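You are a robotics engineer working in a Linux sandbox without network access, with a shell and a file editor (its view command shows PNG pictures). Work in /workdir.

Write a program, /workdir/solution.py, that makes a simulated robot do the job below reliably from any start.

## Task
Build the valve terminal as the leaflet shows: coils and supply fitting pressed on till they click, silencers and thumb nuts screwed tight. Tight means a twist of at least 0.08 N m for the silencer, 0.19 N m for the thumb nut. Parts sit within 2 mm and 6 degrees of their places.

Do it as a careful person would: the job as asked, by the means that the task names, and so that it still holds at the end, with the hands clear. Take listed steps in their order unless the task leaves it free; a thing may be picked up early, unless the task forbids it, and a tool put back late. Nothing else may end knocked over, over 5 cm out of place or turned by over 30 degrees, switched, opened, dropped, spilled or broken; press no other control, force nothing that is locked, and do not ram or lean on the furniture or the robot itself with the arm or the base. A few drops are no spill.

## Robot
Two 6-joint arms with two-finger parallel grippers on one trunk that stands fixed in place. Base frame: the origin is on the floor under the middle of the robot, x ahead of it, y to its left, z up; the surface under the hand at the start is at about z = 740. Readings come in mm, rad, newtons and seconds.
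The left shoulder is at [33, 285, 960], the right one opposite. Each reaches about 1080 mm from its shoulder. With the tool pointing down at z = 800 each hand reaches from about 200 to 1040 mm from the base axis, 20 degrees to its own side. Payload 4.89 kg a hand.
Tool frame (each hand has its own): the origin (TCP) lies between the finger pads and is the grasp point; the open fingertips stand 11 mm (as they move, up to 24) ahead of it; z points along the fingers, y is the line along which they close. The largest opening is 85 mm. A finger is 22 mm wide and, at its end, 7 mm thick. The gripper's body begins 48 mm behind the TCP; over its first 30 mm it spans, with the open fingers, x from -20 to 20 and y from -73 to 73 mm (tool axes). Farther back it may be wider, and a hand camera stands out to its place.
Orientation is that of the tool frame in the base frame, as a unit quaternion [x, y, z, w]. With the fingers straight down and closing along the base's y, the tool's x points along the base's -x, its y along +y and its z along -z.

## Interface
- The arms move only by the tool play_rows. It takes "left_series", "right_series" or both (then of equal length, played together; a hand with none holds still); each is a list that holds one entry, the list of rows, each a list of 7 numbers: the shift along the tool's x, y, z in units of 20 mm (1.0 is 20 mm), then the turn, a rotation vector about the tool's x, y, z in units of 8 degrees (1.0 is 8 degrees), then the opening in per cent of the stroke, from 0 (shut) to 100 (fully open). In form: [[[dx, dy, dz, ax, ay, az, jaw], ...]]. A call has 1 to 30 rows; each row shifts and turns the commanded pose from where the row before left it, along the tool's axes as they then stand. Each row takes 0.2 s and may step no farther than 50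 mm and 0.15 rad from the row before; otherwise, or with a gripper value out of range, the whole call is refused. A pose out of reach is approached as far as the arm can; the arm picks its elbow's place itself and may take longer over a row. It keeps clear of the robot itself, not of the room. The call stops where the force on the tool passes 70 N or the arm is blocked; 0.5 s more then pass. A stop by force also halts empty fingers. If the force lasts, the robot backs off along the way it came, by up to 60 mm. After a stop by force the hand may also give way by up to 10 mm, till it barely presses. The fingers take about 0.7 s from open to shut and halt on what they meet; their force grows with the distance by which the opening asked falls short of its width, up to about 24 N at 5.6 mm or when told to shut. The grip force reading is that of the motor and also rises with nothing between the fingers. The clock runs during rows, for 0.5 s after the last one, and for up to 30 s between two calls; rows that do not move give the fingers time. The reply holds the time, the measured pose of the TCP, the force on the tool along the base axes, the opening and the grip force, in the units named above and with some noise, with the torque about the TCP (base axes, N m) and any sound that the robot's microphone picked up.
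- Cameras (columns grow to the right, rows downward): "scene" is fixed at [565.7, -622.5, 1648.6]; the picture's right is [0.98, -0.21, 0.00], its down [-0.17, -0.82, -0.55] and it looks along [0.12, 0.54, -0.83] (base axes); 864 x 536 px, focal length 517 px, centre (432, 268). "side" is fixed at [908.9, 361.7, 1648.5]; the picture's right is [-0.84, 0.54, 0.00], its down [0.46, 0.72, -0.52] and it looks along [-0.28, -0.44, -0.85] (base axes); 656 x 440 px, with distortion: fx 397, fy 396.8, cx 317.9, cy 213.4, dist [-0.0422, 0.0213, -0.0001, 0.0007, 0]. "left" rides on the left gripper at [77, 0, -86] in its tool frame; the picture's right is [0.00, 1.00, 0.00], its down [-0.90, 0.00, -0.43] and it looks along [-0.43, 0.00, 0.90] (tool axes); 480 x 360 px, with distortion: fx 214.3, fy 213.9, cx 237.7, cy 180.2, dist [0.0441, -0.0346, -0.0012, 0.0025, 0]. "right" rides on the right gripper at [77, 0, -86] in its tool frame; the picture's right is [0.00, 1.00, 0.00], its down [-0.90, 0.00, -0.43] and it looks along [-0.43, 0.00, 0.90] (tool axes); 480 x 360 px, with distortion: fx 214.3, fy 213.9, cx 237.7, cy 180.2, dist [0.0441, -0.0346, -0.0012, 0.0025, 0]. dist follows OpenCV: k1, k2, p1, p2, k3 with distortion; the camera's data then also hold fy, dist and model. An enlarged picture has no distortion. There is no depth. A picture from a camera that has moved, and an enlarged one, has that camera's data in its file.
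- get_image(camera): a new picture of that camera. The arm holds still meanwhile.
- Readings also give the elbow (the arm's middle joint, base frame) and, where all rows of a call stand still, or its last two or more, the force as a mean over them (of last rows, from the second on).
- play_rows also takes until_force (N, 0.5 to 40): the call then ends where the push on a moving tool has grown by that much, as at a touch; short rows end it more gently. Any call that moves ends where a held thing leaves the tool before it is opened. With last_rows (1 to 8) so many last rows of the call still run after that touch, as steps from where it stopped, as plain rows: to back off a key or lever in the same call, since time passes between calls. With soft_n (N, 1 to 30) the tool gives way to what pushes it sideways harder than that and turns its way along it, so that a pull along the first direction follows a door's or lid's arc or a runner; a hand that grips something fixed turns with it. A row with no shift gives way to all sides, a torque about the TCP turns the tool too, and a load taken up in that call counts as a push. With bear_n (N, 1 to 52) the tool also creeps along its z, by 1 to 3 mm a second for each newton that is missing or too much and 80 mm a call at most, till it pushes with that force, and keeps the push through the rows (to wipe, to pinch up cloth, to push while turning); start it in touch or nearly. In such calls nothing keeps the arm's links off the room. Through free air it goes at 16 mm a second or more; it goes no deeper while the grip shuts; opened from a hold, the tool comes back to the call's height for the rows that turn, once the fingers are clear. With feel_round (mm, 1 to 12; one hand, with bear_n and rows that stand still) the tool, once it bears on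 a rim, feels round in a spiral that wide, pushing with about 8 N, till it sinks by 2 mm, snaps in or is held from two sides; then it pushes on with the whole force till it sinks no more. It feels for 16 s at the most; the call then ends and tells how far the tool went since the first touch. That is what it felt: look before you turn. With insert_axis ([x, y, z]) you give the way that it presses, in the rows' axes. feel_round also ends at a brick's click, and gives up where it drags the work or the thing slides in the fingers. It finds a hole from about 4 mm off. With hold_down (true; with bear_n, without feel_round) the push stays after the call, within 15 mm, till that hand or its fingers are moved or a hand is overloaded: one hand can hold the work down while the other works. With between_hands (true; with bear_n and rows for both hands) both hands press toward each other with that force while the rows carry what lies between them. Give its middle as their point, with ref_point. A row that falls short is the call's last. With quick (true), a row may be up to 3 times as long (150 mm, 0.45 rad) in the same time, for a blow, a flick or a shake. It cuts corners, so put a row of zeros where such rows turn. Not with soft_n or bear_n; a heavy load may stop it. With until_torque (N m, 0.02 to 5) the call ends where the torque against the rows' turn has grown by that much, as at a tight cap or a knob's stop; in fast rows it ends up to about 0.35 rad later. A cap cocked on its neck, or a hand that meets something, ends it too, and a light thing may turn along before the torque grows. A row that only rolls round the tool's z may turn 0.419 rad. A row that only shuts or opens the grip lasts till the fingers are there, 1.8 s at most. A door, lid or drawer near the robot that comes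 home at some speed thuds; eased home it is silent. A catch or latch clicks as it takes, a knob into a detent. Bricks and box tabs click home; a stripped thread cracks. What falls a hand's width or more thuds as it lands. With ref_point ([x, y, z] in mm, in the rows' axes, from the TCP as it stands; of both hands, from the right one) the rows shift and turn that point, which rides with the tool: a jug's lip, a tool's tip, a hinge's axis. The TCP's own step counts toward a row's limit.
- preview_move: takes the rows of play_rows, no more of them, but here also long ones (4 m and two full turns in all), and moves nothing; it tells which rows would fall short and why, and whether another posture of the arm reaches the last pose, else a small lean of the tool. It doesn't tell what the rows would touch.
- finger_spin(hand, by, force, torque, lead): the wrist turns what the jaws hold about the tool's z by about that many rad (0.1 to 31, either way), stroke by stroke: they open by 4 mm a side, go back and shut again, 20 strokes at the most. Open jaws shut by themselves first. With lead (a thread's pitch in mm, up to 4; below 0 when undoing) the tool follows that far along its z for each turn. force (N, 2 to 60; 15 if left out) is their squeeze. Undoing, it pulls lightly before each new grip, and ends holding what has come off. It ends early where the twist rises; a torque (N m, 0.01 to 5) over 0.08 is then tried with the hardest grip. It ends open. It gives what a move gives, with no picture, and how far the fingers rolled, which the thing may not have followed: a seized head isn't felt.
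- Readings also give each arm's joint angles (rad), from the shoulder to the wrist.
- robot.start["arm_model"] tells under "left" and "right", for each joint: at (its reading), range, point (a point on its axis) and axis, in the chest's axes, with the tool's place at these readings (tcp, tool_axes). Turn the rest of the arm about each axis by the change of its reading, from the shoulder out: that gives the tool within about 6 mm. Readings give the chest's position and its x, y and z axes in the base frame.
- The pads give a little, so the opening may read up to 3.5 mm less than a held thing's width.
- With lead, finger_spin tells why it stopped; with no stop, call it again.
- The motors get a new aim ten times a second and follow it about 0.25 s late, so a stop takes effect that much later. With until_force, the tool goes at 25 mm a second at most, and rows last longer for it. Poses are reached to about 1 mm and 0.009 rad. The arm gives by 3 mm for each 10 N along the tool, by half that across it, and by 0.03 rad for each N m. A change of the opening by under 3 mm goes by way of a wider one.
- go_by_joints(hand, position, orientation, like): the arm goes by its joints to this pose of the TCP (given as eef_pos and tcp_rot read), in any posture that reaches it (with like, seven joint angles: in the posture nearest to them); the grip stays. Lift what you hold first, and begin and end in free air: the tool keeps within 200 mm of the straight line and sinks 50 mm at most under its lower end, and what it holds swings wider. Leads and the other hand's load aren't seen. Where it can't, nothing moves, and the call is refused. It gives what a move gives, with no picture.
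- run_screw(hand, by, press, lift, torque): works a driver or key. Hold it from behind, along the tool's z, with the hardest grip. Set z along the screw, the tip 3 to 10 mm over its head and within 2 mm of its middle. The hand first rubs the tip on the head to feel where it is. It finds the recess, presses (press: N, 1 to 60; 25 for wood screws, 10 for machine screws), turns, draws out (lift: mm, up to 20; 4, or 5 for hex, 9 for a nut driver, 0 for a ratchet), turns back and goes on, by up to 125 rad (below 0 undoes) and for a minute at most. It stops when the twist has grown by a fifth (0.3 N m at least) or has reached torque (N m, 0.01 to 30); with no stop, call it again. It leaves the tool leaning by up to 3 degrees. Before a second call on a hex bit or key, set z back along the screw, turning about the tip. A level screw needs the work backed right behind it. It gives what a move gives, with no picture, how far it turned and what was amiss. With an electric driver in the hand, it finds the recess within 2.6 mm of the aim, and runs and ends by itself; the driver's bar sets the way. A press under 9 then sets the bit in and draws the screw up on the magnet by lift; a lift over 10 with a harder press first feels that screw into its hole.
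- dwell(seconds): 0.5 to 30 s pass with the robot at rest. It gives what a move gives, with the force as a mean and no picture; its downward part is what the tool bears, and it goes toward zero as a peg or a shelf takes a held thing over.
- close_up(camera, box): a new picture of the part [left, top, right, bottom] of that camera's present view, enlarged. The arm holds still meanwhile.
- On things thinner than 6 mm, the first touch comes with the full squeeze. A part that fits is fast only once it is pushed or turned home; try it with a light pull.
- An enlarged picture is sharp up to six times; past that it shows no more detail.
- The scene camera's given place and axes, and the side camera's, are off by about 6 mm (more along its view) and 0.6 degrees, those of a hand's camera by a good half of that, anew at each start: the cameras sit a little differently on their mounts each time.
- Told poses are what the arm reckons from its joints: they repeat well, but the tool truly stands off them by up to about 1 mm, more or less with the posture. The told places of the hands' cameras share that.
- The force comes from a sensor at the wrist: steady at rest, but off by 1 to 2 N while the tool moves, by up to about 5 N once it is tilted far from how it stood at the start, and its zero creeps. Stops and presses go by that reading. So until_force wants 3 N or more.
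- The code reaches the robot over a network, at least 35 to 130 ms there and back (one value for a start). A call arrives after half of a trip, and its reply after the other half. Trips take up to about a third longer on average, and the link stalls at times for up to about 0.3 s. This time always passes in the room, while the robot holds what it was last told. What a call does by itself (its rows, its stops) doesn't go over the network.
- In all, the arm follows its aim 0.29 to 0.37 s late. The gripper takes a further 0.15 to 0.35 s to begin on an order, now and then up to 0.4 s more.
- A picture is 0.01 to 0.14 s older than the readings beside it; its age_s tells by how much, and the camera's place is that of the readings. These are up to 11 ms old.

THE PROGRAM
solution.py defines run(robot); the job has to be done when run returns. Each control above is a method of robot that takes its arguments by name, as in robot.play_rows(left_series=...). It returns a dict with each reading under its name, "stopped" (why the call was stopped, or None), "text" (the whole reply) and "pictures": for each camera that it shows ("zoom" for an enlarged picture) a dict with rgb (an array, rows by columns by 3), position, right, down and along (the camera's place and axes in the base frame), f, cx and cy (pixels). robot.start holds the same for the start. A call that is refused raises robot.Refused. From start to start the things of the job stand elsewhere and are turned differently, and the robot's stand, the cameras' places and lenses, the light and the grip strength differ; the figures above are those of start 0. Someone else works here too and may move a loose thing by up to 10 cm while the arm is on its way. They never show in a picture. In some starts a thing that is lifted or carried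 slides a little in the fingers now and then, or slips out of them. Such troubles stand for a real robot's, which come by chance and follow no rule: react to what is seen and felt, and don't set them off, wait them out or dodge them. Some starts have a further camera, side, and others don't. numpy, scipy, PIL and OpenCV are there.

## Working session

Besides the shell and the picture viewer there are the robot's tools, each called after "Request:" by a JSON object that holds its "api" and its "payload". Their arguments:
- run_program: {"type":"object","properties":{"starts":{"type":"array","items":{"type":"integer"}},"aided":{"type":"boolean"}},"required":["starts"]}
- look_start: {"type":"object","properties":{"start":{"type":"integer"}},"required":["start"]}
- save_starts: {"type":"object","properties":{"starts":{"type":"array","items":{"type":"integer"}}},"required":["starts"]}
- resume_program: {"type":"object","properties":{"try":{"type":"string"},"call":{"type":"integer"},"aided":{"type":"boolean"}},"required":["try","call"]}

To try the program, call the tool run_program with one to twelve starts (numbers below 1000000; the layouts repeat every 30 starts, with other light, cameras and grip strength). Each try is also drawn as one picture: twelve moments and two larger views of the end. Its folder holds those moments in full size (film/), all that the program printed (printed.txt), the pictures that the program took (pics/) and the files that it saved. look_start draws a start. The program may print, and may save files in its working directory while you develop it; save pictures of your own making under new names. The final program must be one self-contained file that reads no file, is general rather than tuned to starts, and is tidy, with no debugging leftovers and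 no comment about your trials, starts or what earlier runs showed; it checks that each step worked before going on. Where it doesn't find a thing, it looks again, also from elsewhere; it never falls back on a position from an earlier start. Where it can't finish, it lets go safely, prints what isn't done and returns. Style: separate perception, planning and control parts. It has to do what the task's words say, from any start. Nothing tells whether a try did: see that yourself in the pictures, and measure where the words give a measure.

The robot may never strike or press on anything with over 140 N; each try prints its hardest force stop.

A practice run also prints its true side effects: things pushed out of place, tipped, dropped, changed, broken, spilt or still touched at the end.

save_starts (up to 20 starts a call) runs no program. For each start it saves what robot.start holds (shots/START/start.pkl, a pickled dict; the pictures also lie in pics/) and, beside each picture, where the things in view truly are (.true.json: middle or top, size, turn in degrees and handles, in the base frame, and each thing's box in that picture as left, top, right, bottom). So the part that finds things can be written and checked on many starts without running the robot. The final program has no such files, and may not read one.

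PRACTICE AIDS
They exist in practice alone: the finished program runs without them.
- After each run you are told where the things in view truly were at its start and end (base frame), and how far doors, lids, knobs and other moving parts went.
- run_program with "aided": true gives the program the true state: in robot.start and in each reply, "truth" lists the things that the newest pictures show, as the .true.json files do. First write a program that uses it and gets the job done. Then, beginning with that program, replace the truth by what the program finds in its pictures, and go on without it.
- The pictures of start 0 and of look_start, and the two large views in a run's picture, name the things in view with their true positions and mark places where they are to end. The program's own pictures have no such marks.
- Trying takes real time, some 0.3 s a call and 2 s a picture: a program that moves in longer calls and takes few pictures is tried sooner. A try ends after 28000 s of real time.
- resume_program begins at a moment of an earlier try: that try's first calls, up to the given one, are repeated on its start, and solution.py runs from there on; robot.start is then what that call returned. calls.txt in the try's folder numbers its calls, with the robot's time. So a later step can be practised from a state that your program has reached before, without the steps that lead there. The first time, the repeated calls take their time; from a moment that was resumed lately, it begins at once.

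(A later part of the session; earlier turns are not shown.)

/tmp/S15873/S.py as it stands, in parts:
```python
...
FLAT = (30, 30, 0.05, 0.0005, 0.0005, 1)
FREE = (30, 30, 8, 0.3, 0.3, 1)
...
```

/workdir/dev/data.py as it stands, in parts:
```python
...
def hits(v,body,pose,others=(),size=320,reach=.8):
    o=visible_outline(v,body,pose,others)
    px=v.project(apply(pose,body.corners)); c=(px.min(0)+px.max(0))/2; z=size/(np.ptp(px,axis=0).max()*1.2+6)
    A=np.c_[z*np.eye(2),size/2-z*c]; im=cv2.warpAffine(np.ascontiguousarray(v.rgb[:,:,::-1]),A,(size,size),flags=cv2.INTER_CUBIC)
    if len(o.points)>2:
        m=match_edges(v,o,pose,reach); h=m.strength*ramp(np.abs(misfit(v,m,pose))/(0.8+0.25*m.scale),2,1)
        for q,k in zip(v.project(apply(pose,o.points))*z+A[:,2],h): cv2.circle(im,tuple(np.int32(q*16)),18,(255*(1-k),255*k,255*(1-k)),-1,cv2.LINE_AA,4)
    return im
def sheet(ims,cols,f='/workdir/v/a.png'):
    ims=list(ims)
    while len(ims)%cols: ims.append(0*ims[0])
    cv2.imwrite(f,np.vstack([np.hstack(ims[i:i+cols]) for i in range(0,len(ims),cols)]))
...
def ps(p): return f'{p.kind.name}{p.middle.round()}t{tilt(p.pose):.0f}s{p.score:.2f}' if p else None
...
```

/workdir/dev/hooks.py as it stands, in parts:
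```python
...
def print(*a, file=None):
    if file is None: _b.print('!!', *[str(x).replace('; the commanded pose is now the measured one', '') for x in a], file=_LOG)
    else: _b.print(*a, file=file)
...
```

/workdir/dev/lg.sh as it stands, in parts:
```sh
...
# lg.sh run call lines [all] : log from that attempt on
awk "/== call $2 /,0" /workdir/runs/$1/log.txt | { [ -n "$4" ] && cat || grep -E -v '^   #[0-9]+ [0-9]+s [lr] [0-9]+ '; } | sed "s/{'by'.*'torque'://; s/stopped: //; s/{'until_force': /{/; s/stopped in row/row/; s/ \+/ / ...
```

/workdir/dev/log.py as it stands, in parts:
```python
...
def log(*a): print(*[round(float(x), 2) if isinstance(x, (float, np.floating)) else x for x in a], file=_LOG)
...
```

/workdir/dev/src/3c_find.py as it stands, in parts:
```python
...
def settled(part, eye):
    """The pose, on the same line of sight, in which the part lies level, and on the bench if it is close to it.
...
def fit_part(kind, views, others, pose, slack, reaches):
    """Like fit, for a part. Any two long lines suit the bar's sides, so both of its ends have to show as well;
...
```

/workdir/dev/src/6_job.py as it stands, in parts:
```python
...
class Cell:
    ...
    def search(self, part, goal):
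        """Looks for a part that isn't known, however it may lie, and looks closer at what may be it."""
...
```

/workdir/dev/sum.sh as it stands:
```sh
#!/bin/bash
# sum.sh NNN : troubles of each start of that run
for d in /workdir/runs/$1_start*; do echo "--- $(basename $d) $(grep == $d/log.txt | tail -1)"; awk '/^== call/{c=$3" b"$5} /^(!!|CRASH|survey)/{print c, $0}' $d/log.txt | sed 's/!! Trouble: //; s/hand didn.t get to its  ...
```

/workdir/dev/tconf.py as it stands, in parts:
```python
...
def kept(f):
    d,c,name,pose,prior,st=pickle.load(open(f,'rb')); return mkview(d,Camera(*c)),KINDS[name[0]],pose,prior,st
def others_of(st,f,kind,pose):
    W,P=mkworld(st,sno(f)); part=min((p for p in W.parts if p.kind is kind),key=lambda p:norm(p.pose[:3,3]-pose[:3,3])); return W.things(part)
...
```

```bash
cd /workdir/dev; sed -n 1,94p src/2b_models.py; cat tconf.py; cat log.py | head -50
```

```text
# The manifold's frame: the origin lies on its bright face, amid the four stations; x points to the rear,
# y toward station 1. Each part's frame: the origin lies in its underside, on its bore or between its holes.

BENCH_Z = 740.0
MANIFOLD_HEIGHT = 24.0
STATIONS = (57, 19, -19, -57)
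SUPPLY_PORT = (-16, 137)
EXHAUST_PORTS = ((28, 137), (28, -137))
STUDS = ((-2, 100), (-2, -100))
POST_TOP, STUD_TOP, PIN_TOP = 34.8, 53.2, 10.0
VALVE_X, STEM_X, STEM_FOOT, STEM_TOP = -0.7, 41.5, 14.0, 41.0


def ring(x, y, outer, inner, z):
    return [cylinder(x, y, outer, on_top(z), METAL), cylinder(x, y, inner, on_top(z, 2), BLACK)]


def pin(x, y, radius, z, paint):
    shoulder = z[1] - 0.45 * radius
    return [cylinder(x, y, radius, (z[0], shoulder), paint), cylinder(x, y, 0.67 * radius, (shoulder, z[1]), paint)]


def manifold_body():
    solids = [box((-33.9, 45.6), 82, (-24, 0), METAL), *ring(*SUPPLY_PORT, 7.55, 5, 6.2)]
    for ends, port, stud in zip(((82, 157), (-157, -82)), EXHAUST_PORTS, STUDS):
        solids += [*bevelled(box((-34, 45.8), ends, (-24, 5.8), BLACK), 1), *ring(*port, 7.55, 5, 6.2),
                   cylinder(*stud, 7, (5.8, POST_TOP), VAGUE), *pin(*stud, 2.95, (POST_TOP, STUD_TOP), METAL)]
    for y in STATIONS:
        solids += [cylinder(x, y, 2.6, on_top(0), BLACK) for x in (-10, 0, 10)]
        solids += [cylinder(x, y, 1.9, (0, 9.5), DIM) for x in (-21, 21)]
        solids.append(box((-44, -33.9), (y - 13, y + 13), (-19, -6), VAGUE))
    return Body(solids, 3)


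def valve_body(paint):
    return Body([box(29, 9.85, (0, 30), paint), box((29, 64.9), 9.85, (0, 13.85), paint),
                 *bevelled(box((-34, -28), 9.4, (0, 28.5), BLACK), 0.7),
                 *pin(STEM_X, 0, 3.92, (13.85, STEM_TOP), METAL),
                 cylinder(19, 0, 3, on_top(30.35), WHITE), box((-25.5, -14.5), 8, on_top(30.3), WHITE)])


MANIFOLD = manifold_body()
PLATE = Body([box(29, 10, (0, 4.95), GREEN), *(cylinder(x, 0, 4.55, on_top(5), DIM) for x in (-10, 0, 10)),
              *(cylinder(x, 0, 2.28, on_top(4.95), DIM) for x in (-21, 21))], 1.5)
COIL = Body([*bevelled(box((-10, 13.8), 9.9, (0, 28), BLACK), 1), *bevelled(box((13, 21.8), 7, (7, 22.8), METAL), 0.4),
             *ring(0, 0, 7.04, 4.2, 28.5)], 1.5)
BAR = Body([box(7.9, 111.9, (0, 5.95), METAL), *(cylinder(0, y, 3.8, on_top(5.95), DIM) for y in (-100, 100))],
           1.5, per_edge=18)
NUT = Body([cylinder(0, 0, 6.5, (0, 4), METAL), cylinder(0, 0, 12.1, (4, 14), METAL),
            cylinder(0, 0, 3.3, on_top(14.1), DIM), cylinder(0, 0, 3.3, (-0.02, 0.1), DIM)], 1.5)
SILENCER = Body([cylinder(0, 0, 4.6, (0, 7.8), BLACK), cylinder(0, 0, 8.2, (7.8, 13), BLACK),
                 cylinder(0, 0, 8, (13, 41), SHADED), cylinder(0, 0, 7.6, (41, 42.1), CREAM),
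                 cylinder(0, 0, 6, (42.1, 42.9), CREAM)], 1.5)
FITTING = Body([cylinder(0, 0, 4.4, (0, 7), METAL), cylinder(0, 0, 6.95, (7, 21.1), METAL),
                cylinder(0, 0, 7.1, (21.1, 26), BLUE), cylinder(0, 0, 2.9, on_top(26), DIM)], 1.5)

# A rest is a way of lying on the bench: a turn, a height above the bench, and after how many degrees about
# the vertical it looks the same (0 for a round thing). A kind's first rest is the way up that it is built in.
# In a slanted rest the part is propped up; without the prop it falls into its first rest.
# A grip closes along an axis in the part's frame; the fingertips reach bite mm below its middle.
# A part counts as found where the share "sure" of its outline shows.
Rest = namedtuple("Rest", "turn height period", defaults=(0.0, 360))
Grip = namedtuple("Grip", "middle axis width bite")
Kind = namedtuple("Kind", "name body paint sure rests grips")

X, Y, Z = np.eye(3)
RACK_HEIGHT = 11.0
UPRIGHT = np.eye(4)
ROUND_RESTS = (Rest(UPRIGHT, 0, 0), Rest(turn("y", 90)), Rest(turn("y", 180), 0, 0))
BOX_RESTS = tuple(Rest(turn("x", roll)) for roll in (0, 90, -90))
FLAT_RESTS = (Rest(UPRIGHT, 0, 180), Rest(UPRIGHT, RACK_HEIGHT, 180))

SUPPLY_FITTING = Kind("supply fitting", FITTING, BLUE, 0.58, ROUND_RESTS,
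                      (Grip((0, 0, 18), Y, 14, 6), Grip((0, 0, 13), Z, 26, 5)))
SILENCERS = Kind("silencer", SILENCER, CREAM, 0.52, ROUND_RESTS,
                 (Grip((0, 0, 30), Y, 16, 7), Grip((0, 0, 17), Y, 16, 6), Grip((0, 0, 21.5), Z, 43, 5)))
SEAL_PLATES = Kind("seal plate", PLATE, GREEN, 0.65,
                   (*FLAT_RESTS, Rest(turn("y", 19)), Rest(turn("x", 42)), Rest(turn("x", 90))),
                   (Grip((0, 0, 2.5), X, 58, 1.7), *(Grip((x, 0, 2.5), Y, 20, 1.7) for x in (0, -12, 12)),
                    *(Grip((x, 5, 2.5), Z, 5, 3) for x in (0, -20, 20))))
VALVES = {paint: Kind(f"{name} valve", valve_body(paint), paint, sure, BOX_RESTS,
                      (*(Grip((x, 0, 24), Y, 20, 6) for x in (4, -10, 16)), Grip((5.7, 0, 27), X, 79, 5),
                       *(Grip((x, 0, 15), Z, 30, 5) for x in (4, -12))))
          for name, paint, sure in (("blue", BLUE, 0.6), ("red", RED, 0.6), ("gold", GOLD, 0.53))}
COILS = Kind("coil", COIL, BLACK, 0.62, (*BOX_RESTS, *(Rest(turn("y", pitch)) for pitch in (-90, 90, 180))),
             (Grip((1, 0, 21), Y, 20, 6), Grip((6, 0, 18), X, 32, 5), Grip((2, 0, 14), Z, 28, 5),
              *(Grip((6, -1.5 * side, 16), unit(X + 0.6 * side * Y), 35, 6) for side in (-1, 1))))
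CLAMP_BAR = Kind("clamp bar", BAR, METAL, 0.65,
                 (*FLAT_RESTS, Rest(turn("x", 3.7)), Rest(turn("y", 54)), Rest(turn("y", 90), 0, 180)),
                 (*(Grip((0, y, 3), X, 16, 2.2) for y in (0, -20, 20, -40, 40)),
                  *(Grip((-4, y, 3), Z, 6, 3) for y in (0, -30, 30))))
THUMB_NUTS = Kind("thumb nut", NUT, METAL, 0.58, ROUND_RESTS, (Grip((0, 0, 9), Y, 24.5, 4), Grip((0, 0, 7), Z, 14, 2)))


from data import *
def kept(f):
    d,c,name,pose,prior,st=pickle.load(open(f,'rb')); return mkview(d,Camera(*c)),KINDS[name[0]],pose,prior,st
def others_of(st,f,kind,pose):
    W,P=mkworld(st,sno(f)); part=min((p for p in W.parts if p.kind is kind),key=lambda p:norm(p.pose[:3,3]-pose[:3,3])); return W.things(part)
if __name__=='__main__':
  R=[]
  for lg in sorted(glob.glob('/workdir/runs/02[23469]_*/log.txt')):
    for m in re.finditer(r'confirm d(\d+) clamp bar \[.*\] ([\d.]+)',open(lg).read()):
        f=lg[:-7]+f'd{int(m[1]):03d}_done.pkl'; v,k,pose,prior,st=kept(f); O=others_of(st,f,k,pose)
        s=verify(k,prior,[v],O); R.append((round(s.score,2),m[2],f[14:],step_between(prior,s.pose)[:3].round(1)))
  R.sort(key=lambda r:r[0])
  for r in R[:8]: print(r)
  print(np.percentile([r[0] for r in R],[10,50,90]))

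# ---- dev logging ----
import pickle, time as _time, traceback
np.set_printoptions(precision=2, suppress=True, linewidth=200)
_LOG = open('log.txt', 'w', buffering=1)
def log(*a): print(*[round(float(x), 2) if isinstance(x, (float, np.floating)) else x for x in a], file=_LOG)
def sb(a, b): return step_between(a, b) * [1, 1, 1, 57.3, 57.3, 57.3]
class Spy:
    def __init__(s, r): s.r, s.start, s.Refused, s.n, s.t0 = r, r.start, r.Refused, 0, _time.time()
    def __getattr__(s, name):
        def call(**k):
            try: rep = getattr(s.r, name)(**k)
            except Exception as e: log('REFUSED', name, e); raise
            s.n += 1; s.last = {**s.last, **rep}
            h = k.get('hand') or k.get('camera') or ('left' if 'left_series' in k else 'right')
            if name not in ('close_up', 'get_image'):
                opts = {a: b for a, b in k.items() if 'series' not in a and a != 'hand'}
                extra = [l for l in rep['text'].split('\n') if l.strip() and not l.startswith(('left_', 'right_', 'time', 'chest', 'left joints', 'right joints'))]
                extra = [l.replace('the force on the tool changed by as much as was asked', 'FORCE').replace("; the commanded pose now lies on the row's line, as far along as the tool got", '').replace(' (left hand)', '').replace(' (right hand)', '') for l in extra]
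                rows = k.get(h + '_series', [[]])[0]
                log(f"   #{s.n} {rep['time']:.0f}s {h[0]} {name if name != 'play_rows' else len(rows)}", opts or '', np.array(rep[h + '_eef_pos']), 'F', np.array(rep[h + '_wrist_force']), 'Tz', rep[h + '_torque'][2], 'w', rep[h + '_gripper_width'], ' / '.join(extra)[:260])
            return rep
        return call
_N = [0]
def snap(tag, v, things, others=()):
    im = cv2.resize(np.ascontiguousarray(v.rgb[:, :, ::-1]), None, fx=1.5, fy=1.5, interpolation=cv2.INTER_CUBIC)
    for body, pose in things:
        o = visible_outline(v, body, pose, [t for t in others if t.body is not body or not np.allclose(t.pose, pose, atol=5)])
        if len(o.points) > 2:
            m = match_edges(v, o, pose, .8); h = m.strength * ramp(np.abs(misfit(v, m, pose)) / (0.8 + 0.25 * m.scale), 2, 1)
            for q, k in zip((v.project(apply(pose, o.points)) + .5) * 1.5 - .5, h): cv2.circle(im, tuple(np.int32(q * 16)), 18, (255 * (1 - k), 255 * k, 255 * (1 - k)), -1, cv2.LINE_AA, 4)
    _N[0] += 1; cv2.imwrite(f'd{_N[0]:03d}_{tag}.jpg', im)
```

```bash
cd /workdir/dev; sed -n 215,330p src/3c_find.py; sed -n '/^def match_edges/,$p' src/3a_fit.py
```

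```text
def true_way_up(nut, views, others):
    """A thumb nut looks much alike either way up, but the rim of its hub shows only when it is upside down."""
    turned = Part(THUMB_NUTS, nut.pose @ shift(0, 0, 9) @ turn("y", 180) @ shift(0, 0, -9))
    flat = settled(turned, views[0].eye)
    turned.pose, turned.score = fit(NUT, turned.pose if flat is None else flat, views, others=others)
    upright, inverted = sorted((nut, turned), key=lambda part: tilt(part.pose))
    hub = np.mean([0, *found_on(NUT, inverted.pose, views, others, on_hub)])
    return inverted if inverted.score + 2 * hub > upright.score + 0.2 else upright


def fit_part(kind, views, others, pose, slack, reaches):
    """Like fit, for a part. Any two long lines suit the bar's sides, so both of its ends have to show as well;
    and many a corner suits a nut that stands on its rim, so that counts for less."""
    pose, score = fit(kind.body, pose, views, slack, reaches, others)
    if kind is CLAMP_BAR:
        ends = (found_on(BAR, pose, views, others, partial(on_end, side)) for side in (-1, 1))
        score = (score + min(np.mean(hits) if hits else POSSIBLE for hits in ends)) / 2
    if kind is THUMB_NUTS:
        score *= 0.8 + 0.2 * ramp(abs(pose[2, 2]), 0.5, 0.95)
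    return Part(kind, pose, score * (1 - 0.2 * floats(Placed(kind.body, pose), others)))


def refine(kind, pose, views, others, reaches=(4, 2, 1, 0.6)):
    """The part as it fits best near that pose: flat on the bench, as level as it is, or else tipped."""
    fitted = partial(fit_part, kind, views, others)
    level = fitted(pose, FLAT, reaches)
    if level.score < 0.15:
        return level
    small, one_eyed = kind.body.radius < 28, all(norm(view.eye - views[0].eye) < 20 for view in views)
    tipped = fitted(level.pose, FREE, reaches)
    choices = [(0.0, level), (-1.0 if tipped.sunk else -0.08 if small and one_eyed else 0.02, tipped)]
    plainer = [(0.08 if small else 0.0, settled(tipped, views[0].eye))]
    across = tipped.pose[:3, 0]
    if kind is CLAMP_BAR and abs(across[2]) < 0.35 and not tipped.sunk:
        plainer.append((0.1, swing(across, across * (1, 1, 0), tipped.middle) @ tipped.pose))
    choices += [(favour, fitted(plain, FLAT, reaches[-3:])) for favour, plain in plainer if plain is not None]
    _, part = max(choices, key=lambda choice: choice[0] + choice[1].score)
    if kind is THUMB_NUTS and abs(part.pose[2, 2]) > 0.9:
        part = true_way_up(part, views, others)
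    part.score *= min(1.0, in_sight(part, views, others) / 0.6)
    return part


def refine_bar(bar, views, others):
    """Like refine, from many starts: the bar may lie farther along, higher, lower, flat or on another slope."""
    along = unit(bar.pose[:3, 1] * (1, 1, 0))
    flat = resting(BAR, FLAT_RESTS[0], heading(along) - 90, bar.middle)
    starts = [moved(pose, [*(y * along + z * UP), *(slope * np.cross(along, UP))])
              for pose in (bar.pose, raised(flat, 7))
              for y, z, slope in grid((-20, -10, 0, 10, 20), (-7, 0, 7), (-0.06, 0, 0.06))]
    fits = (fit_part(CLAMP_BAR, views, others, start, FREE, (6, 3, 1)) for start in starts)
    best = sorted((part for part in fits if not part.sunk), key=lambda part: -part.score)[:3]
    return max([bar, *(refine(CLAMP_BAR, part.pose, views, others) for part in best)], key=lambda part: part.merit)


def verify(kind, pose, views, others):
    """Like refine, for a part that should be just there: looks wider only if it doesn't show."""
    close = fit_part(kind, views, others, pose, FLAT, (2, 1, 0.6))
    return close if close.sure else max(close, refine(kind, pose, views, others), key=lambda part: part.score)


def matching_poses(patch, body, frame, rest):
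    """(score, pose), best first, for the body lying in that way on the frame's xy plane and covering its origin."""
    centred = rest.turn @ shift(*-body.middle)
    x, y, _ = np.abs(apply(centred, body.corners)).max(0) + 6
    shifts = grid(np.arange(-x, x, 2.5), np.arange(-y, y, 2.5), [0])
    spins = [frame @ turn("z", yaw) for yaw in spaced(0, rest.period, np.degrees(5 / body.radius))]
    return sorted((patch.best_shift(body, spun @ centred, shifts @ spun[:3, :3].T) for spun in spins),
                  key=lambda match: -match[0])


def paint_amounts(spot):
    return (Patch(spot.view, spot.point, 18).likes > 0.5).sum((1, 2))


def recognise(spot, views, kinds, others):
    """The part at rest on the bench that best explains the spot, or None."""
    amounts, views, best = paint_amounts(spot), best_views(views, spot), None
    for kind in sorted(kinds, key=lambda k: (k.paint == METAL, -amounts[k.paint], k.body.radius)):
        if amounts[kind.paint] < 25:
            continue
        body = kind.body
        patch = Patch(spot.view, spot.point, 2 * body.radius + 15)
        for rest in kind.rests:
            point = spot.view.at_height(spot.pixel, apply(resting(body, rest), body.middle)[2])[0]
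            for score, pose in matching_poses(patch, body, shift(*point), rest)[:2]:
                if score > max(0.35, best.score - 0.15 if best else 0):
                    part = refine(kind, pose, views, others)
                    best = part if not best or part.merit > best.merit + 0.01 else best
            if best and best.score > best.kind.sure + 0.18:
                break
        if best and best.sure:
            break
    return best


def aspects(kind):
    """Ways of lying that together show the part from every side that can face up."""
    for pitch in range(0, round(max(tilt(rest.turn) for rest in kind.rests)) + 19, 18):
        for spin in spaced(0, kind.rests[0].period, 20 / max(np.sin(np.radians(pitch)), 0.01)) if pitch <= 180 else ():
            rest = Rest(turn("y", pitch) @ turn("z", spin - 10))
            if np.ptp(apply(rest.turn, kind.body.corners)[:, 2]) < 150:
                yield rest


def recognise_tumbled(spot, views, kind, others):
    """The part, turned in any way and at any height, that best explains the spot in two views, or None."""
    body, toward = kind.body, unit(spot.view.eye - spot.point)
    second = [view for view in best_views(views, spot) if view is not spot.view]
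    if not second:
        return None
    twins = [thing for thing in others if thing.body is body]
    patch, check = (Patch(view, spot.point, 2 * body.radius + 30).blind_to(twins) for view in (spot.view, second[0]))
    frame, depths = shift(*spot.point) @ swing(UP, toward), np.outer(np.arange(-30, 60, 3), toward)
    matches = sorted((match for rest in aspects(kind) for match in matching_poses(patch, body, frame, rest)[:3]),
                     key=lambda match: -match[0])[:60]
def match_edges(view, outline, pose, reach):
    """Looks up to reach mm to both sides of each outline point for the edge that belongs to it."""
    points = apply(pose, outline.points)
    pixels = view.project(points)
    along = np.cross(outline.sideways @ pose[:3, :3].T, unit(points - view.eye))
    tangents = unit(view.project(points + 0.1 * along) - pixels)
    normals = tangents[:, ::-1] * (-1, 1)
    scale = view.f / norm(points.mean(0) - view.eye)
    span = max(2.5, reach * scale)
    offsets = np.arange(-int(span) - 3, int(span) + 4)
    across = pixels[:, None] + normals[:, None] * offsets[:, None]
    profile = np.mean([cv2.remap(view.colours, np.float32(across + t * tangents[:, None]), None, cv2.INTER_LINEAR,
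                                 borderMode=cv2.BORDER_REPLICATE)
                       for t in np.array([-1, 0, 1]) * min(2.0, 0.5 * scale)], axis=0)
    contrast = norm(profile[:, 2:] - profile[:, :-2]) / np.sqrt(3)
    before, here, after = contrast[:, :-2], contrast[:, 1:-1], contrast[:, 2:]
    likes, rows = likeness(profile), np.arange(len(points))
    suits = agreement(lambda paints, side: likes[paints, rows, 2 + 2 * side:len(offsets) - 2 + 2 * side],
                      outline.behind, outline.ahead)
    strength = edge_strength(here) * suits * ((here >= before) & (here > after))
    best = np.argmax(strength * here ** 0.3 * np.exp(-(offsets[2:-2] / span) ** 2), axis=1)
    a, b, c = before[rows, best], here[rows, best], after[rows, best]
    found = offsets[2:-2][best] + np.clip((a - c) / np.minimum(2 * (a - 2 * b + c), -1e-6), -0.5, 0.5)
    faint = (outline.behind == outline.ahead) | (np.minimum(outline.behind, outline.ahead) == SHADED)
    weight = np.where(faint, 0.1, 1)
    return Matches(outline.points, normals, pixels + normals * found[:, None], strength[rows, best], weight, scale)


def visible_outline(view, body, pose, others=()):
    outline = body.outline(apply(inverse(pose), view.eye))
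    seen = view.shows(apply(pose, outline.points), others)
    return Outline(*(a[seen] for a in outline))


def misfit(view, matches, pose):
    """The distances in pixels between the outline's points and their edges."""
    return np.sum((view.project(apply(pose, matches.points)) - matches.pixels) * matches.normals, axis=1)


def on_edge(view, matches, pose):
    """From 0 to 1 for each of the outline's points: whether it lies on a clear edge."""
    return matches.strength * ramp(np.abs(misfit(view, matches, pose)) / (0.8 + 0.25 * matches.scale), 2, 1)


def fit(body, pose, views, slack=FLAT, reaches=(4, 2, 1, 0.6), others=()):
    """Moves the body onto its edges in the views. Returns its pose and the share of its outline that is found."""
    start, stiffness, score = pose, np.diag(1 / np.square(slack)), 0.0
    for reach in reaches:
        outlines = [(view, visible_outline(view, body, pose, others)) for view in views]
        found = [(view, match_edges(view, o, pose, reach)) for view, o in outlines if len(o.points) >= 10]
        if not found:
            return start, 0.0
        for narrowing in (0.6, 0.4, 0.25, 0.25):
            matrix, vector = stiffness.copy(), stiffness @ step_between(pose, start)
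            for view, matches in found:
                camera, points = view.pose, apply(pose, matches.points)
                local = apply(inverse(camera), points)
                slope = np.c_[matches.normals, -np.sum(matches.normals * local[:, :2], 1) / local[:, 2]]
                slope = (slope * view.f / local[:, 2:]) @ camera[:3, :3].T
                jacobian = np.c_[slope, np.cross(points - pose[:3, 3], slope)]
                errors = misfit(view, matches, pose)
                weights = matches.strength / (1 + (errors / max(0.8, narrowing * reach * matches.scale)) ** 2) ** 2
                weights *= min(1, 60 / len(errors)) / (0.3 + 0.04 * matches.scale) ** 2
                matrix += jacobian.T @ (jacobian * weights[:, None])
                vector -= jacobian.T @ (errors * weights)
            pose = moved(pose, np.linalg.solve(matrix, vector))
        hits = [on_edge(view, matches, pose) for view, matches in found]
        score = float(np.average(np.concatenate(hits), weights=np.concatenate([m.weight for _, m in found])))
    return pose, score
```

```bash
cd /workdir/dev; ./sum.sh 037 30 | sed -n '/start222/,/start223/p'; grep -n "confirm d5" ../runs/037_start222/log.txt; awk '/confirm d5 /,0' ../runs/037_start222/log.txt | sed "s/stopped: //; s/{'until_force': /{/; s/stopped in row/row/; s/ \+/ /g" | cut -c1-170 | head -60
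```

```text
--- 037_start222 == call 606 built 18 sim 1890s real 1856s cpu 141s
56 b0 the supply fitting isn't in its place
82 b0 the supply fitting didn't click
102 b0 the supply fitting didn't click
123 b0 the supply fitting didn't click
152 b0 the supply fitting isn't where it was
324 b6 the left : the held thing left the tool)
606 b18 !! The valve terminal is built.
--- 037_start223 == call 683 built 18 sim 1888s real 1901s cpu 173s
51:confirm d5 supply fitting [-3.9 -2.1  4.9  0.1  0.  25.7] 0.54
330:confirm d51 seal plate [-0.1  0.3  0.   0.   0.  -0.2] 0.91
366:confirm d58 seal plate [-0.1  0.   0.  -0.   0.   0.2] 0.94
confirm d5 supply fitting [-3.9 -2.1 4.9 0.1 0. 25.7] 0.54
!! Trouble: the supply fitting isn't in its place
 #77 171s r 5 {25} [800.6 180.6 890.9] F [ 0.3 1.4 -1.2] Tz -0.06 w 17.6 
 #78 177s r 23 [ 446.9 -519.6 1049.2] F [ 0.1 0.7 -0.7] Tz -0.01 w 17.6 
 #79 181s l 16 [808.3 171.3 925.5] F [ 0.1 0.7 -0.4] Tz -0.01 w 85.3 
 #81 186s l 18 [809.4 189.7 925.1] F [ 0.4 0.1 -0.6] Tz -0.02 w 85.3 
review d6 [801. 180.] 2 1s supply fitting[804. 181. 776.]t5s0.77
== call 82 built 0 sim 186s real 310s cpu 44s
 #83 192s l 7 [805.7 180.9 854.8] F [0.3 0.2 0. ] Tz 0.0 w 45.2 
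look d7 supply fitting[804. 181. 776.]t5s0.59 moved [ 0.5 -0.3 0. 0. -0. 10.6] True
pick supply fitting left final w 14 28.0 lean 5 cost 4 
 #85 194s l 4 [806.3 182.3 859.6] F [ 0.4 0. -1. ] Tz -0.02 w 28.4 
 #86 197s l 10 {8} [806.3 181.2 824.5] F [ 0.4 0. -0.5] Tz -0.01 w 28.4 
 #87 200s l 11 {5} [806. 180.8 798.6] F [0.5 0.3 0.2] Tz -0.01 w 28.4 
 #88 202s l 1 [806.2 180.7 798.7] F [ 0.8 -0.2 0.4] Tz 0.04 w 14.0 
 #89 203s l 11 {8} [806.2 180.7 798.7] F [-0.3 0.3 1. ] Tz 0.05 w 14.0 row 7: FORCE
 #90 206s l 11 {14} [805.8 180.6 796.2] F [-1.5 1.6 13.7] Tz -0.01 w 14.0 
 #91 209s l 1 [805.6 180.7 796.2] F [ 0.9 0.4 -0.2] Tz 0.0 w 17.6 
 #92 210s l 5 [805.2 180.3 839. ] F [ 0.6 0.7 -1.4] Tz -0.01 w 17.6 
 #93 212s l 1 [805.2 180.3 839.2] F [ 0.4 0.4 -1.4] Tz 0.0 w 0.0 
 #94 213s l 2 [804.8 181.3 826. ] F [ 0.9 0.1 -0.1] Tz -0.02 w 0.0 
 #95 220s l 30 {35} [805.9 180.1 812.7] F [-0.4 0.7 3.1] Tz 0.0 w 0.0 row 30: FORCE
 #96 222s l 5 [805.8 180.3 856.5] F [ 0.7 -0.1 -1.3] Tz -0.02 w 0.0 
 #97 224s l 1 [805.8 180.3 856.4] F [ 0.6 -0.1 -1.3] Tz -0.02 w 45.6 
!! Trouble: the supply fitting didn't click
 #98 226s l 5 {25} [805.9 180.5 896.9] F [ 0.5 0. -0.8] Tz -0.01 w 45.6 
 #99 232s l 20 [813.4 171.3 925.7] F [ 0.6 0.2 -0.6] Tz -0.01 w 85.3 
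 #101 237s l 18 [814.1 189.7 925.6] F [ 0.3 -0.3 -0.4] Tz -0.01 w 85.3 
review d8 [806. 180.] 2 1s
== call 102 built 0 sim 237s real 354s cpu 48s
 #103 242s l 6 [804.4 180.5 854.3] F [0.8 0.4 0.3] Tz -0.02 w 45.2 
look d9 supply fitting[805. 182. 774.]t0s0.70 moved [ 0.2 0.7 -2. 0. 0. 13.7] True
pick supply fitting left final w 14 28.0 lean 0 cost 2 
 #105 245s l 4 [805.3 181.9 858.6] F [ 0.3 -0.2 -0.7] Tz -0.01 w 28.4 
 #106 248s l 11 {8} [805.6 182.2 822.8] F [ 0.6 0.3 -0.2] Tz -0.01 w 28.4 
 #107 251s l 11 {5} [805.8 182. 797.5] F [0.3 0.3 0.1] Tz -0.01 w 28.4 
 #108 252s l 1 [805.6 182. 797.5] F [-0.4 0.5 0. ] Tz -0.01 w 13.6 
 #109 254s l 11 {8} [805.6 182. 797.5] F [0.7 0.1 0.6] Tz 0.0 w 13.6 row 7: FORCE
 #110 257s l 11 {14} [805.6 182. 797.5] F [0.6 0.1 0.3] Tz 0.01 w 13.6 row 9: FORCE
 #111 258s l 1 [805.6 182. 797.5] F [0.3 0.3 0. ] Tz -0.02 w 17.6 
 #112 260s l 5 [806.2 182.4 847. ] F [ 0.4 0.5 -1. ] Tz -0.01 w 17.6 
 #113 261s l 1 [806.1 182.3 847. ] F [ 0.6 0.4 -0.9] Tz 0.0 w 0.0 
 #114 262s l 2 [804.9 182. 826.4] F [0.4 0.3 0.1] Tz 0.0 w 0.0 
 #115 269s l 30 {35} [805.2 181.7 812.3] F [-5.3 2.6 30.3] Tz -0.04 w 0.0 
 #116 271s l 6 {35} [805.3 181.7 812.2] F [-7.6 1.2 41. ] Tz -0.02 w 0.0 
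 #117 273s l 5 [804.5 182.1 834.9] F [ 0.6 0.9 -1. ] Tz -0.03 w 0.0 
 #118 275s l 1 [804.5 182.1 835.1] F [ 0.5 0.5 -0.9] Tz -0.04 w 44.8 
!! Trouble: the supply fitting didn't click
 #119 277s l 5 {25} [804.3 182. 874.8] F [ 0.5 0. -0.9] Tz -0.03 w 44.8 
 #120 283s l 20 [812.6 172.8 925.9] F [ 0.5 0.2 -0.6] Tz -0.01 w 84.8 
 #122 288s l 18 [812.4 191.7 926.2] F [ 0.8 -0.2 -0.5] Tz 0.0 w 84.8 
review d10 [804. 182.] 2 1s
== call 123 built 0 sim 288s real 394s cpu 52s
 #124 293s l 7 [804.3 181.3 855.3] F [0.3 0.2 0. ] Tz 0.0 w 44.8 
look d11 supply fitting[806. 183. 771.]t0s0.71 moved [ 1. 2.2 -5.1 0. -0. 11.4] True
pick supply fitting left final w 14 28.0 lean 0 cost 2 
 #126 296s l 4 [806.2 182.8 855.5] F [ 0.2 -0.2 0.2] Tz -0.03 w 27.6 
 #127 299s l 10 {8} [805.8 183.6 819.3] F [0.7 0.2 0.1] Tz -0.01 w 27.6 
 #128 302s l 10 {5} [805.7 183.4 795. ] F [ 0.7 0.2 -0.1] Tz -0.02 w 27.6 
 #129 303s l 1 [806.1 183.2 794.9] F [ 2.8 -0.5 -0.1] Tz -0.02 w 13.6 
```

```bash
cd /workdir/dev; grep -n "thumb nut" ../runs/037_start226/log.txt | cut -c1-160; grep -n finger_spin ../runs/037_start226/log.txt | sed "s/{'by'.*'torque'://; s/ \+/ /g" | cut -c1-260
```

```text
206:look d36 thumb nut[838. -12. 750.]t0s0.80 moved [ -1.1  -1.6   0.    0.    0.  -10.8] True
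207:pick thumb nut left relay to [671. -94. 740.] tilt 0 w 24.5 38.5 lean 0 cost 3 
423:look d83 thumb nut[671. -95. 751.]t0s0.70 moved [ 0.2 -1.   0.  -0.   0.  16.3] True
424:pick thumb nut left final w 24.5 38.5 lean 0 cost 1 
451:in thumb nut True [ 1.3 -0.6  9.6] calls 15
491:confirm d87 thumb nut [  0.   -0.3  -0.    0.   -0.  -10.7] 0.59
495:look d88 thumb nut[ 826. -185.  747.]t0s0.74 moved [ 0.2  0.3 -0.  -0.   0.   2.7] True
496:pick thumb nut right final w 24.5 38.5 lean 0 cost 0 
511:in thumb nut True [0.2 0.4 6.7] calls 4
532:confirm d92 thumb nut [ 0.4  0.3  0.  -0.   0.  24.5] 0.75
71: #93 258s l finger_spin 0.135, 'lead': 1.0} [799.7 181.8 811.3] F [ 0. -0.4 0. ] Tz 0.01 w 24.3 fingers rolled: 15.882 / strokes: 6
75: #97 282s l finger_spin 0.135, 'lead': 1.0} [801.3 181.5 812.3] F [ 0.3 -0.6 -0.1] Tz 0.01 w 24.3 fingers rolled: 0.314 / strokes: 2 / stopped: the twist at the wrist rose to the torque asked for
78: #100 297s l finger_spin 0.135, 'lead': 1.0} [799.9 182. 812.2] F [ 0.2 -0.8 -0.2] Tz 0.0 w 24.3 fingers rolled: 0.017 / strokes: 2 / stopped: the twist at the wrist rose to the torque asked for
102: #121 396s l finger_spin 0.135, 'lead': 1.0} [799.6 -92.3 799.6] F [-0.6 -1. 0.1] Tz 0.03 w 24.3 fingers rolled: 15.882 / strokes: 6
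108: #127 423s l finger_spin 0.135, 'lead': 1.0} [800.2 -92.1 799.8] F [-0.3 -0.9 -0.2] Tz 0.04 w 24.3 fingers rolled: 0.314 / strokes: 2 / stopped: the twist at the wrist rose to the torque asked for
111: #130 438s l finger_spin 0.135, 'lead': 1.0} [800.3 -92.2 800. ] F [-0.2 -0.5 -0.2] Tz 0.01 w 23.6 fingers rolled: 0.0 / strokes: 2 / stopped: the twist at the wrist rose to the torque asked for
457: #434 1072s l finger_spin 0.245, 'lead': 1.0} [769.9 144.7 836.5] F [ 0.8 -1.3 -0.1] Tz 0.02 w 37.6 fingers rolled: 15.882 / strokes: 6
460: #437 1139s l finger_spin 0.245, 'lead': 1.0} [770.2 144.6 836.9] F [ 0.9 -1.8 0.6] Tz -0.01 w 37.6 fingers rolled: 15.708 / strokes: 6
465: #442 1207s l finger_spin 0.245, 'lead': 1.0} [770. 144.8 837.7] F [ 1. -1.2 0.1] Tz 0.0 w 37.6 fingers rolled: 15.708 / strokes: 6
468: #445 1274s l finger_spin 0.22, 'lead': 1.0} [770.3 144.7 836.6] F [ 0.5 -1.6 0.2] Tz 0.0 w 37.6 fingers rolled: 15.708 / strokes: 6
472: #449 1340s l finger_spin 0.22, 'lead': 1.0} [769.9 144.9 837.3] F [ 0.5 -1.8 0.4] Tz 0.02 w 38.0 fingers rolled: 15.708 / strokes: 6
475: #452 1407s l finger_spin 0.20500000000000002, 'lead': 1.0} [769.8 144.7 836.2] F [ 0.5 -1.6 0.4] Tz 0.0 w 38.0 fingers rolled: 15.708 / strokes: 6
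478: #455 1474s l finger_spin 0.2, 'lead': 1.0} [770. 144.9 833.2] F [ 0. -2.2 0.7] Tz 0.01 w 37.6 fingers rolled: 15.708 / strokes: 6
481: #458 1540s l finger_spin 0.2, 'lead': 1.0} [769.5 144.8 833.5] F [ 0.3 -2.2 0.5] Tz 0.02 w 38.0 fingers rolled: 15.708 / strokes: 6
484: #461 1598s l finger_spin 0.195, 'lead': 1.0} [770.1 144.7 834.8] F [ 0.4 -2.1 0.6] Tz 0.01 w 37.6 fingers rolled: 6.65 / strokes: 6 / stopped: the twist at the wrist rose to the torque asked for
487: #464 1613s l finger_spin 0.192, 'lead': 1.0} [770.3 144.6 835. ] F [ 0.4 -2.2 0.8] Tz 0.01 w 37.6 fingers rolled: 0.0 / strokes: 2 / stopped: the twist at the wrist rose to the torque asked for
517: #491 1723s r finger_spin 0.245, 'lead': 1.0} [769.9 -56. 834.3] F [1. 0.3 0.3] Tz 0.0 w 36.9 fingers rolled: 15.882 / strokes: 6
521: #495 1791s r finger_spin 0.245, 'lead': 1.0} [769.8 -56.2 833.4] F [1. 0.2 0. ] Tz 0.01 w 37.6 fingers rolled: 15.708 / strokes: 6
525: #499 1832s r finger_spin 0.245, 'lead': 1.0} [770. -55.9 834.7] F [ 1.1 0.7 -0.1] Tz 0.0 w 38.0 fingers rolled: 4.049 / strokes: 4 / stopped: the twist at the wrist rose to the torque asked for
528: #502 1862s r finger_spin 0.22, 'lead': 1.0} [770.2 -55.9 834.6] F [ 1.3 0.7 -0.5] Tz -0.01 w 37.6 fingers rolled: 2.81 / strokes: 4 / stopped: the twist at the wrist rose to the torque asked for
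```

```bash
cd /workdir/dev; grep -n finger_spin ../runs/034_start212/log.txt | sed "s/{'by'.*'torque'://; s/ \+/ /g" | cut -c1-260 | tail -16; cat ../runs/0[23][0-9]_start*/log.txt | grep finger_spin | grep -o "stopped:.*" | sed 's/[0-9.]\+/N/g' | sort | uniq -c; python - <<'E'
import glob,re
from collections import Counter
# per fastening: list of (torque, rolled, strokes, stopped)
seqs=[]
for f in sorted(glob.glob('/workdir/runs/0[23][0-9]_start*/log.txt')):
    cur=[];h=None
    for l in open(f):
        m=re.match(r'in (thumb nut|silencer) True \[(.*)\]',l)
        if m: h=float(m[2].split()[-1])
        m=re.search(r"finger_spin.*'torque': ([\d.]+).*rolled: ([-\d.]+) / strokes: (\d+)(.*)",l)
        if m: cur.append((round(float(m[1]),3),round(float(m[2]),1),'T' if 'rose to' in m[4] else 'S' if 'stopped' in m[4] else ''))
        if l.startswith(('confirm','!!')) and cur:
            seqs.append((f[14:-8],h,cur)); cur=[]
for f,h,c in seqs:
    if len(c)>4 or (c[0][0]<.15 and len(c)>3): print(f,h,' '.join(f'{t}:{r}{s}' for t,r,s in c))
import numpy as np
print(np.percentile([h for f,h,c in seqs if c[0][0]>.15 and h],[0,5,50,90,95,99,100]))
print(np.percentile([h for f,h,c in seqs if c[0][0]<.15 and h],[0,5,50,90,95,99,100]))
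E
```

```text
104: #123 404s l finger_spin 0.135, 'lead': 1.0} [749.4 -42.4 812.2] F [0. 0.3 0. ] Tz -0.01 w 24.3 fingers rolled: 0.506 / strokes: 2 / stopped: the twist at the wrist rose to the torque asked for
107: #126 418s l finger_spin 0.135, 'lead': 1.0} [750.1 -41.7 812.5] F [-0.2 0.5 -0.1] Tz -0.01 w 24.3 fingers rolled: 0.017 / strokes: 2 / stopped: the twist at the wrist rose to the torque asked for
425: #404 998s l finger_spin 0.245, 'lead': 1.0} [720. 195.2 834.3] F [ 0. 0.2 -0.3] Tz -0.01 w 38.1 fingers rolled: 15.882 / strokes: 6
428: #407 1062s l finger_spin 0.245, 'lead': 1.0} [719.8 194.9 832.2] F [ 0.4 -0.2 0.2] Tz 0.0 w 38.1 fingers rolled: 15.708 / strokes: 6
431: #410 1130s l finger_spin 0.245, 'lead': 1.0} [720.1 195. 832.7] F [ 0. -0.4 0.3] Tz -0.02 w 37.5 fingers rolled: 8.308 / strokes: 7
434: #413 1167s l finger_spin 0.22, 'lead': 1.0} [720. 195.2 834.6] F [ 0.1 0. -0.2] Tz -0.02 w 38.1 fingers rolled: 1.012 / strokes: 4 / stopped: the twist at the wrist rose to the torque asked for
438: #417 1233s l finger_spin 0.22, 'lead': 1.0} [719.7 194.8 833.6] F [ 0.1 0. -0.1] Tz 0.0 w 38.1 fingers rolled: 15.01 / strokes: 6
443: #422 1305s l finger_spin 0.20500000000000002, 'lead': 1.0} [720.1 194.9 834.7] F [ 0.5 0.2 -0.2] Tz -0.02 w 38.1 fingers rolled: 10.42 / strokes: 6
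446: #425 1323s l finger_spin 0.2, 'lead': 1.0} [720.2 194.9 834.7] F [ 0.5 0.2 -0.5] Tz -0.01 w 38.1 fingers rolled: 0.262 / strokes: 2 / stopped: the twist at the wrist rose to the torque asked for
474: #450 1434s l finger_spin 0.245, 'lead': 1.0} [720.7 -4.9 834.5] F [0.2 0.3 0.6] Tz 0.01 w 37.5 fingers rolled: 15.882 / strokes: 6
477: #453 1500s l finger_spin 0.245, 'lead': 1.0} [720. -5. 831.6] F [ 0.9 -0.3 -0.4] Tz 0.0 w 37.5 fingers rolled: 15.708 / strokes: 6
482: #458 1570s l finger_spin 0.245, 'lead': 1.0} [720.8 -6.5 834.4] F [0.1 0. 0.1] Tz 0.02 w 37.5 fingers rolled: 9.111 / strokes: 6
485: #461 1642s l finger_spin 0.22, 'lead': 1.0} [719.9 -5.6 834. ] F [ 0.5 -0.2 0.1] Tz 0.01 w 38.1 fingers rolled: 6.021 / strokes: 8 / stopped: the twist at the wrist rose to the torque asked for
491: #467 1710s l finger_spin 0.22, 'lead': 1.0} [720.7 -4.9 833.4] F [-0.1 -0.1 -0.3] Tz 0.01 w 38.1 fingers rolled: 16.581 / strokes: 6
495: #471 1778s l finger_spin 0.20500000000000002, 'lead': 1.0} [720.1 -5. 833.8] F [ 0.1 0.5 -0.3] Tz 0.01 w 38.1 fingers rolled: 7.47 / strokes: 7
500: #476 1797s l finger_spin 0.2, 'lead': 1.0} [720.2 -4.8 835. ] F [-0.2 -0.1 -0.6] Tz 0.01 w 38.1 fingers rolled: 0.401 / strokes: 2 / stopped: the twist at the wrist rose to the torque asked for
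      1 stopped: the force on the tool passed its limit at N N (the readings are from after the stop); the commanded pose is now the measured one / fingers rolled: N / strokes: N
      2 stopped: the grip shut on nothing
    844 stopped: the twist at the wrist rose to the torque asked for
020_start15 7.3 0.245:18.3 0.245:15.7 0.245:15.7 0.22:4.6T 0.22:11.6 0.205:0.4T
020_start15 7.6 0.245:18.3 0.245:15.7 0.245:8.2 0.22:0.8T 0.22:1.4T
029_start182 6.7 0.245:15.9 0.245:15.7 0.245:5.7T 0.22:7.8 0.22:0.4T
033_start204 6.8 0.245:16.1 0.245:15.7 0.245:7.7 0.22:0.7T 0.22:0.8T
034_start212 7.4 0.245:15.9 0.245:15.7 0.245:8.3 0.22:1.0T 0.22:15.0 0.205:10.4 0.2:0.3T
034_start212 7.0 0.245:15.9 0.245:15.7 0.245:9.1 0.22:6.0T 0.22:16.6 0.205:7.5 0.2:0.4T
034_start213 6.5 0.245:15.9 0.245:15.7 0.245:6.5T 0.22:12.1 0.22:6.9 0.205:0.2T
037_start222 6.6 0.245:15.9 0.245:15.7 0.245:7.3 0.22:6.4T 0.22:4.6T
037_start226 9.6 0.245:15.9 0.245:15.7 0.245:15.7 0.22:15.7 0.22:15.7 0.205:15.7 0.2:15.7 0.2:15.7 0.195:6.7T 0.192:0.0T
[5.8  6.3  6.9  7.7  8.   9.79 9.9 ]
[1.8  2.5  3.1  3.77 4.   4.2  4.3 ]
```

```bash
cd /workdir/dev; export OMP_NUM_THREADS=1 OPENBLAS_NUM_THREADS=1; sed -n 205,222p ../runs/037_start226/log.txt | sed "s/ \+/ /g" | cut -c1-150; sed -n 420,458p ../runs/037_start226/log.txt | sed "s/ \+/ /g" | cut -c1-150; cat > t.py <<'E'
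from tconf import *
f='/workdir/runs/037_start226/d083_look.pkl'
v,k,pose,prior,st=kept(f); O=others_of(st,f,k,pose)
R=(6,4,2,1,.6)
level=fit_part(k,[v],O,prior,FLAT,R); tipped=fit_part(k,[v],O,level.pose,FREE,R); s=settled(tipped,v.eye)
print(ps(level),ps(tipped), s is not None and ps(fit_part(k,[v],O,s,FLAT,R[-3:])), ps(fit_part(k,[v],O,settled(level,v.eye),FLAT,R[-3:])))
ims=[hits(v,k.body,p.pose,O) for p in (level,tipped,fit_part(k,[v],O,settled(level,v.eye),FLAT,R[-3:]))]
sheet(ims,3)
E
python t.py
```

```text
 #211 593s l 7 {'until_force': 8} [839.4 -10.5 827.6] F [-0.1 -0.8 0.1] Tz 0.01 w 45.2 
look d36 thumb nut[838. -12. 750.]t0s0.80 moved [ -1.1 -1.6 0. 0. 0. -10.8] True
pick thumb nut left relay to [671. -94. 740.] tilt 0 w 24.5 38.5 lean 0 cost 3 
 #213 598s l 4 [837.8 -11.8 809.5] F [-0.2 -0.9 -0.1] Tz 0.02 w 39.1 
 #214 600s l 4 {'until_force': 8} [838.6 -12.3 797.9] F [ 0.1 -0.8 -0.1] Tz 0.02 w 39.1 
 #215 603s l 11 {'until_force': 5} [838.4 -12.6 772.9] F [ 0.1 -0.3 0.1] Tz 0.0 w 39.1 
 #216 604s l 1 [838.4 -12.6 772.9] F [ 0.2 -0.5 0. ] Tz 0.01 w 24.3 
 #217 606s l 4 {'until_force': 25} [838.3 -12.3 802.3] F [ 0.2 -0.7 -0.3] Tz 0.01 w 24.3 
 #218 609s l 10 [671.2 -93.2 869.6] F [-0.1 -0.9 -0.1] Tz 0.01 w 24.3 
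 #219 615s l 23 {'until_force': 8} [671.5 -93.5 784. ] F [ 0. -0.7 0. ] Tz 0.02 w 24.3 
hold d37 [ 0.8 0. 0. -0.6 -1.2 2.6] True 0.76
 #221 616s l 2 [672.5 -94. 785. ] F [ 0. -0.6 -0.5] Tz 0.01 w 24.3 
 #222 619s l 17 {'until_force': 4} [671.9 -94.7 773.2] F [ 0. -1. 0.8] Tz 0.02 w 24.3 stopped in row 11: FORCE
 #223 620s l 1 [672. -94.7 773.3] F [-0.3 -0.6 0.1] Tz 0.0 w 32.7 
 #224 622s l 5 [671.6 -94.7 823.4] F [ 0.5 -0.8 -0.4] Tz 0.0 w 32.7 
== call 224 built 7 sim 622s real 716s cpu 80s
 #225 632s l 10 [693.6 139.5 836.8] F [ 0.3 -1.2 -0.2] Tz 0.01 w 44.8 
look d38 blue valve[691. 150. 760.]t0s0.88 moved [ 0.4 -0. 0.5 -0.1 -0.1 -0.1] True
== call 399 built 16 sim 948s real 1085s cpu 103s
 #400 955s r 20 [ 452. -520.6 1052.1] F [-0.1 0.5 -0.6] Tz -0.01 w 85.1 
 #401 961s l 21 [669.1 -93.9 826.8] F [ 0.2 -1.5 -0.1] Tz 0.03 w 45.6 
look d83 thumb nut[671. -95. 751.]t0s0.70 moved [ 0.2 -1. 0. -0. 0. 16.3] True
pick thumb nut left final w 24.5 38.5 lean 0 cost 1 
 #403 964s l 4 [670.1 -95.3 810.2] F [ 0.7 -1.3 0.1] Tz 0.04 w 38.4 
 #404 965s l 5 {'until_force': 8} [670.6 -94.2 797.6] F [ 0.7 -1.5 0. ] Tz 0.03 w 38.4 
 #405 966s l 2 [670.8 -95.9 797.6] F [ 0.3 -1.7 0.1] Tz 0.01 w 38.4 
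 #406 968s l 2 [670.3 -95.6 797.9] F [ 0.2 -1.6 0. ] Tz 0.01 w 38.4 
 #407 970s l 10 {'until_force': 5} [670.9 -96. 773.4] F [ 0.1 -1.7 0.7] Tz 0.03 w 38.4 
 #408 972s l 1 [670.1 -95.1 773.2] F [-0.1 -1.6 0.4] Tz 0.03 w 24.7 
 #409 974s l 4 {'until_force': 25} [669.9 -95.1 803.4] F [ 0.3 -1.6 -0.6] Tz 0.02 w 24.7 
 #410 977s l 12 [770.5 144. 862.9] F [ 0.1 -1.5 -0.3] Tz 0.01 w 24.7 
 #411 978s l 3 {'until_force': 8} [770.6 143.7 856.7] F [ 0.6 -1.8 -0.5] Tz 0.01 w 24.7 
hold d84 [ 0.2 -0.1 0. 0. 0.8 -2.8] True 0.72
base d85 [ 0.4 0.5 -0. -0. 0. 0.2] 0.65
 #414 981s l 3 [770.2 144.5 850.4] F [ 0.4 -2.1 2.4] Tz 0.01 w 24.7 
 #415 982s l 2 [770.6 144.9 850.4] F [-0.1 -2.2 3.1] Tz 0.03 w 24.7 
 #416 983s l 2 [770.6 144.8 850.4] F [-0.3 -1.6 4.7] Tz 0.03 w 24.7 
 #417 984s l 2 [770.8 144.7 850.3] F [-0.2 -1.3 6.4] Tz 0.04 w 24.7 
 #418 985s l 14 {'until_force': 4} [771.2 144.4 848.7] F [ 0.2 -1.6 -0.4] Tz 0.03 w 24.7 stopped in row 5: FORCE
 #419 987s l 13 {'until_force': 5} [770. 145. 845.8] F [-0.1 -1.7 0.3] Tz 0.02 w 24.7 stopped in row 5: FORCE
 #420 988s l 11 {'until_force': 7} [770. 144.9 845.8] F [-0.1 -1.4 0.7] Tz 0.02 w 24.7 stopped in row 4: FORCE
 #421 990s l 3 [770. 144.8 849.8] F [ 0.3 -1.8 -0.6] Tz 0.02 w 24.7 
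 #422 991s l 14 {'until_force': 4} [769.9 144.8 844.7] F [ 0.4 -1.6 0.7] Tz 0.04 w 24.7 stopped in row 6: FORCE
 #423 993s l 11 {'until_force': 5} [769.8 144.7 844.7] F [ 0.1 -1.7 0.8] Tz 0.04 w 24.7 stopped in row 4: FORCE
 #424 994s l 3 [772.1 144.3 849. ] F [ 0.4 -1.2 -0.2] Tz 0.02 w 24.7 
 #425 995s l 2 [771.9 143.9 850.3] F [ 0.5 -1.3 -0.1] Tz 0.0 w 24.7 
 #426 996s l 14 {'until_force': 4} [771.9 144.2 848.1] F [ 0.1 -1.4 0.6] Tz 0.02 w 24.7 stopped in row 4: FORCE
 #427 998s l 13 {'until_force': 5} [772.1 144. 847.6] F [ 0. -1.5 0.1] Tz 0.02 w 24.7 stopped in row 4: FORCE
 #428 1000s l 13 {'until_force': 7} [771.9 144. 844.1] F [-0.4 -1.2 0.3] Tz 0.02 w 24.7 stopped in row 7: FORCE
in thumb nut True [ 1.3 -0.6 9.6] calls 15
 #429 1004s l 19 {'bear_n': 6} [768.8 143.4 844. ] F [-0.2 -0.8 5. ] Tz 0.03 w 24.7 
 #430 1006s l 1 [768.7 143.5 844. ] F [ 0.4 -1.8 0. ] Tz 0.02 w 32.7 
 #431 1007s l 2 [770.1 144.8 834.8] F [ 0.2 -1.9 0. ] Tz 0.01 w 32.7 
 #432 1008s l 2 [770.8 144.4 836.8] F [ 0.3 -1.5 -0.2] Tz 0.04 w 32.7 
 #433 1009s l 2 [769.8 145. 836.9] F [ 0.4 -1.8 -0.3] Tz 0.02 w 32.7 
 #434 1072s l finger_spin {'by': 31, 'force': 20, 'torque': 0.245, 'lead': 1.0} [769.9 144.7 836.5] F [ 0.8 -1.3 -0.1] Tz 0.02 w 37.6 fingers rolled: 
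 #435 1074s l 1 [769.9 144.7 836.5] F [ 0.8 -1.1 -0.2] Tz 0.02 w 32.3 
thumb nut[671. -95. 751.]t0s0.70 thumb nut[667. -95. 758.]t1s0.55 thumb nut[667. -95. 758.]t0s0.36 thumb nut[673. -95. 747.]t0s0.68
```

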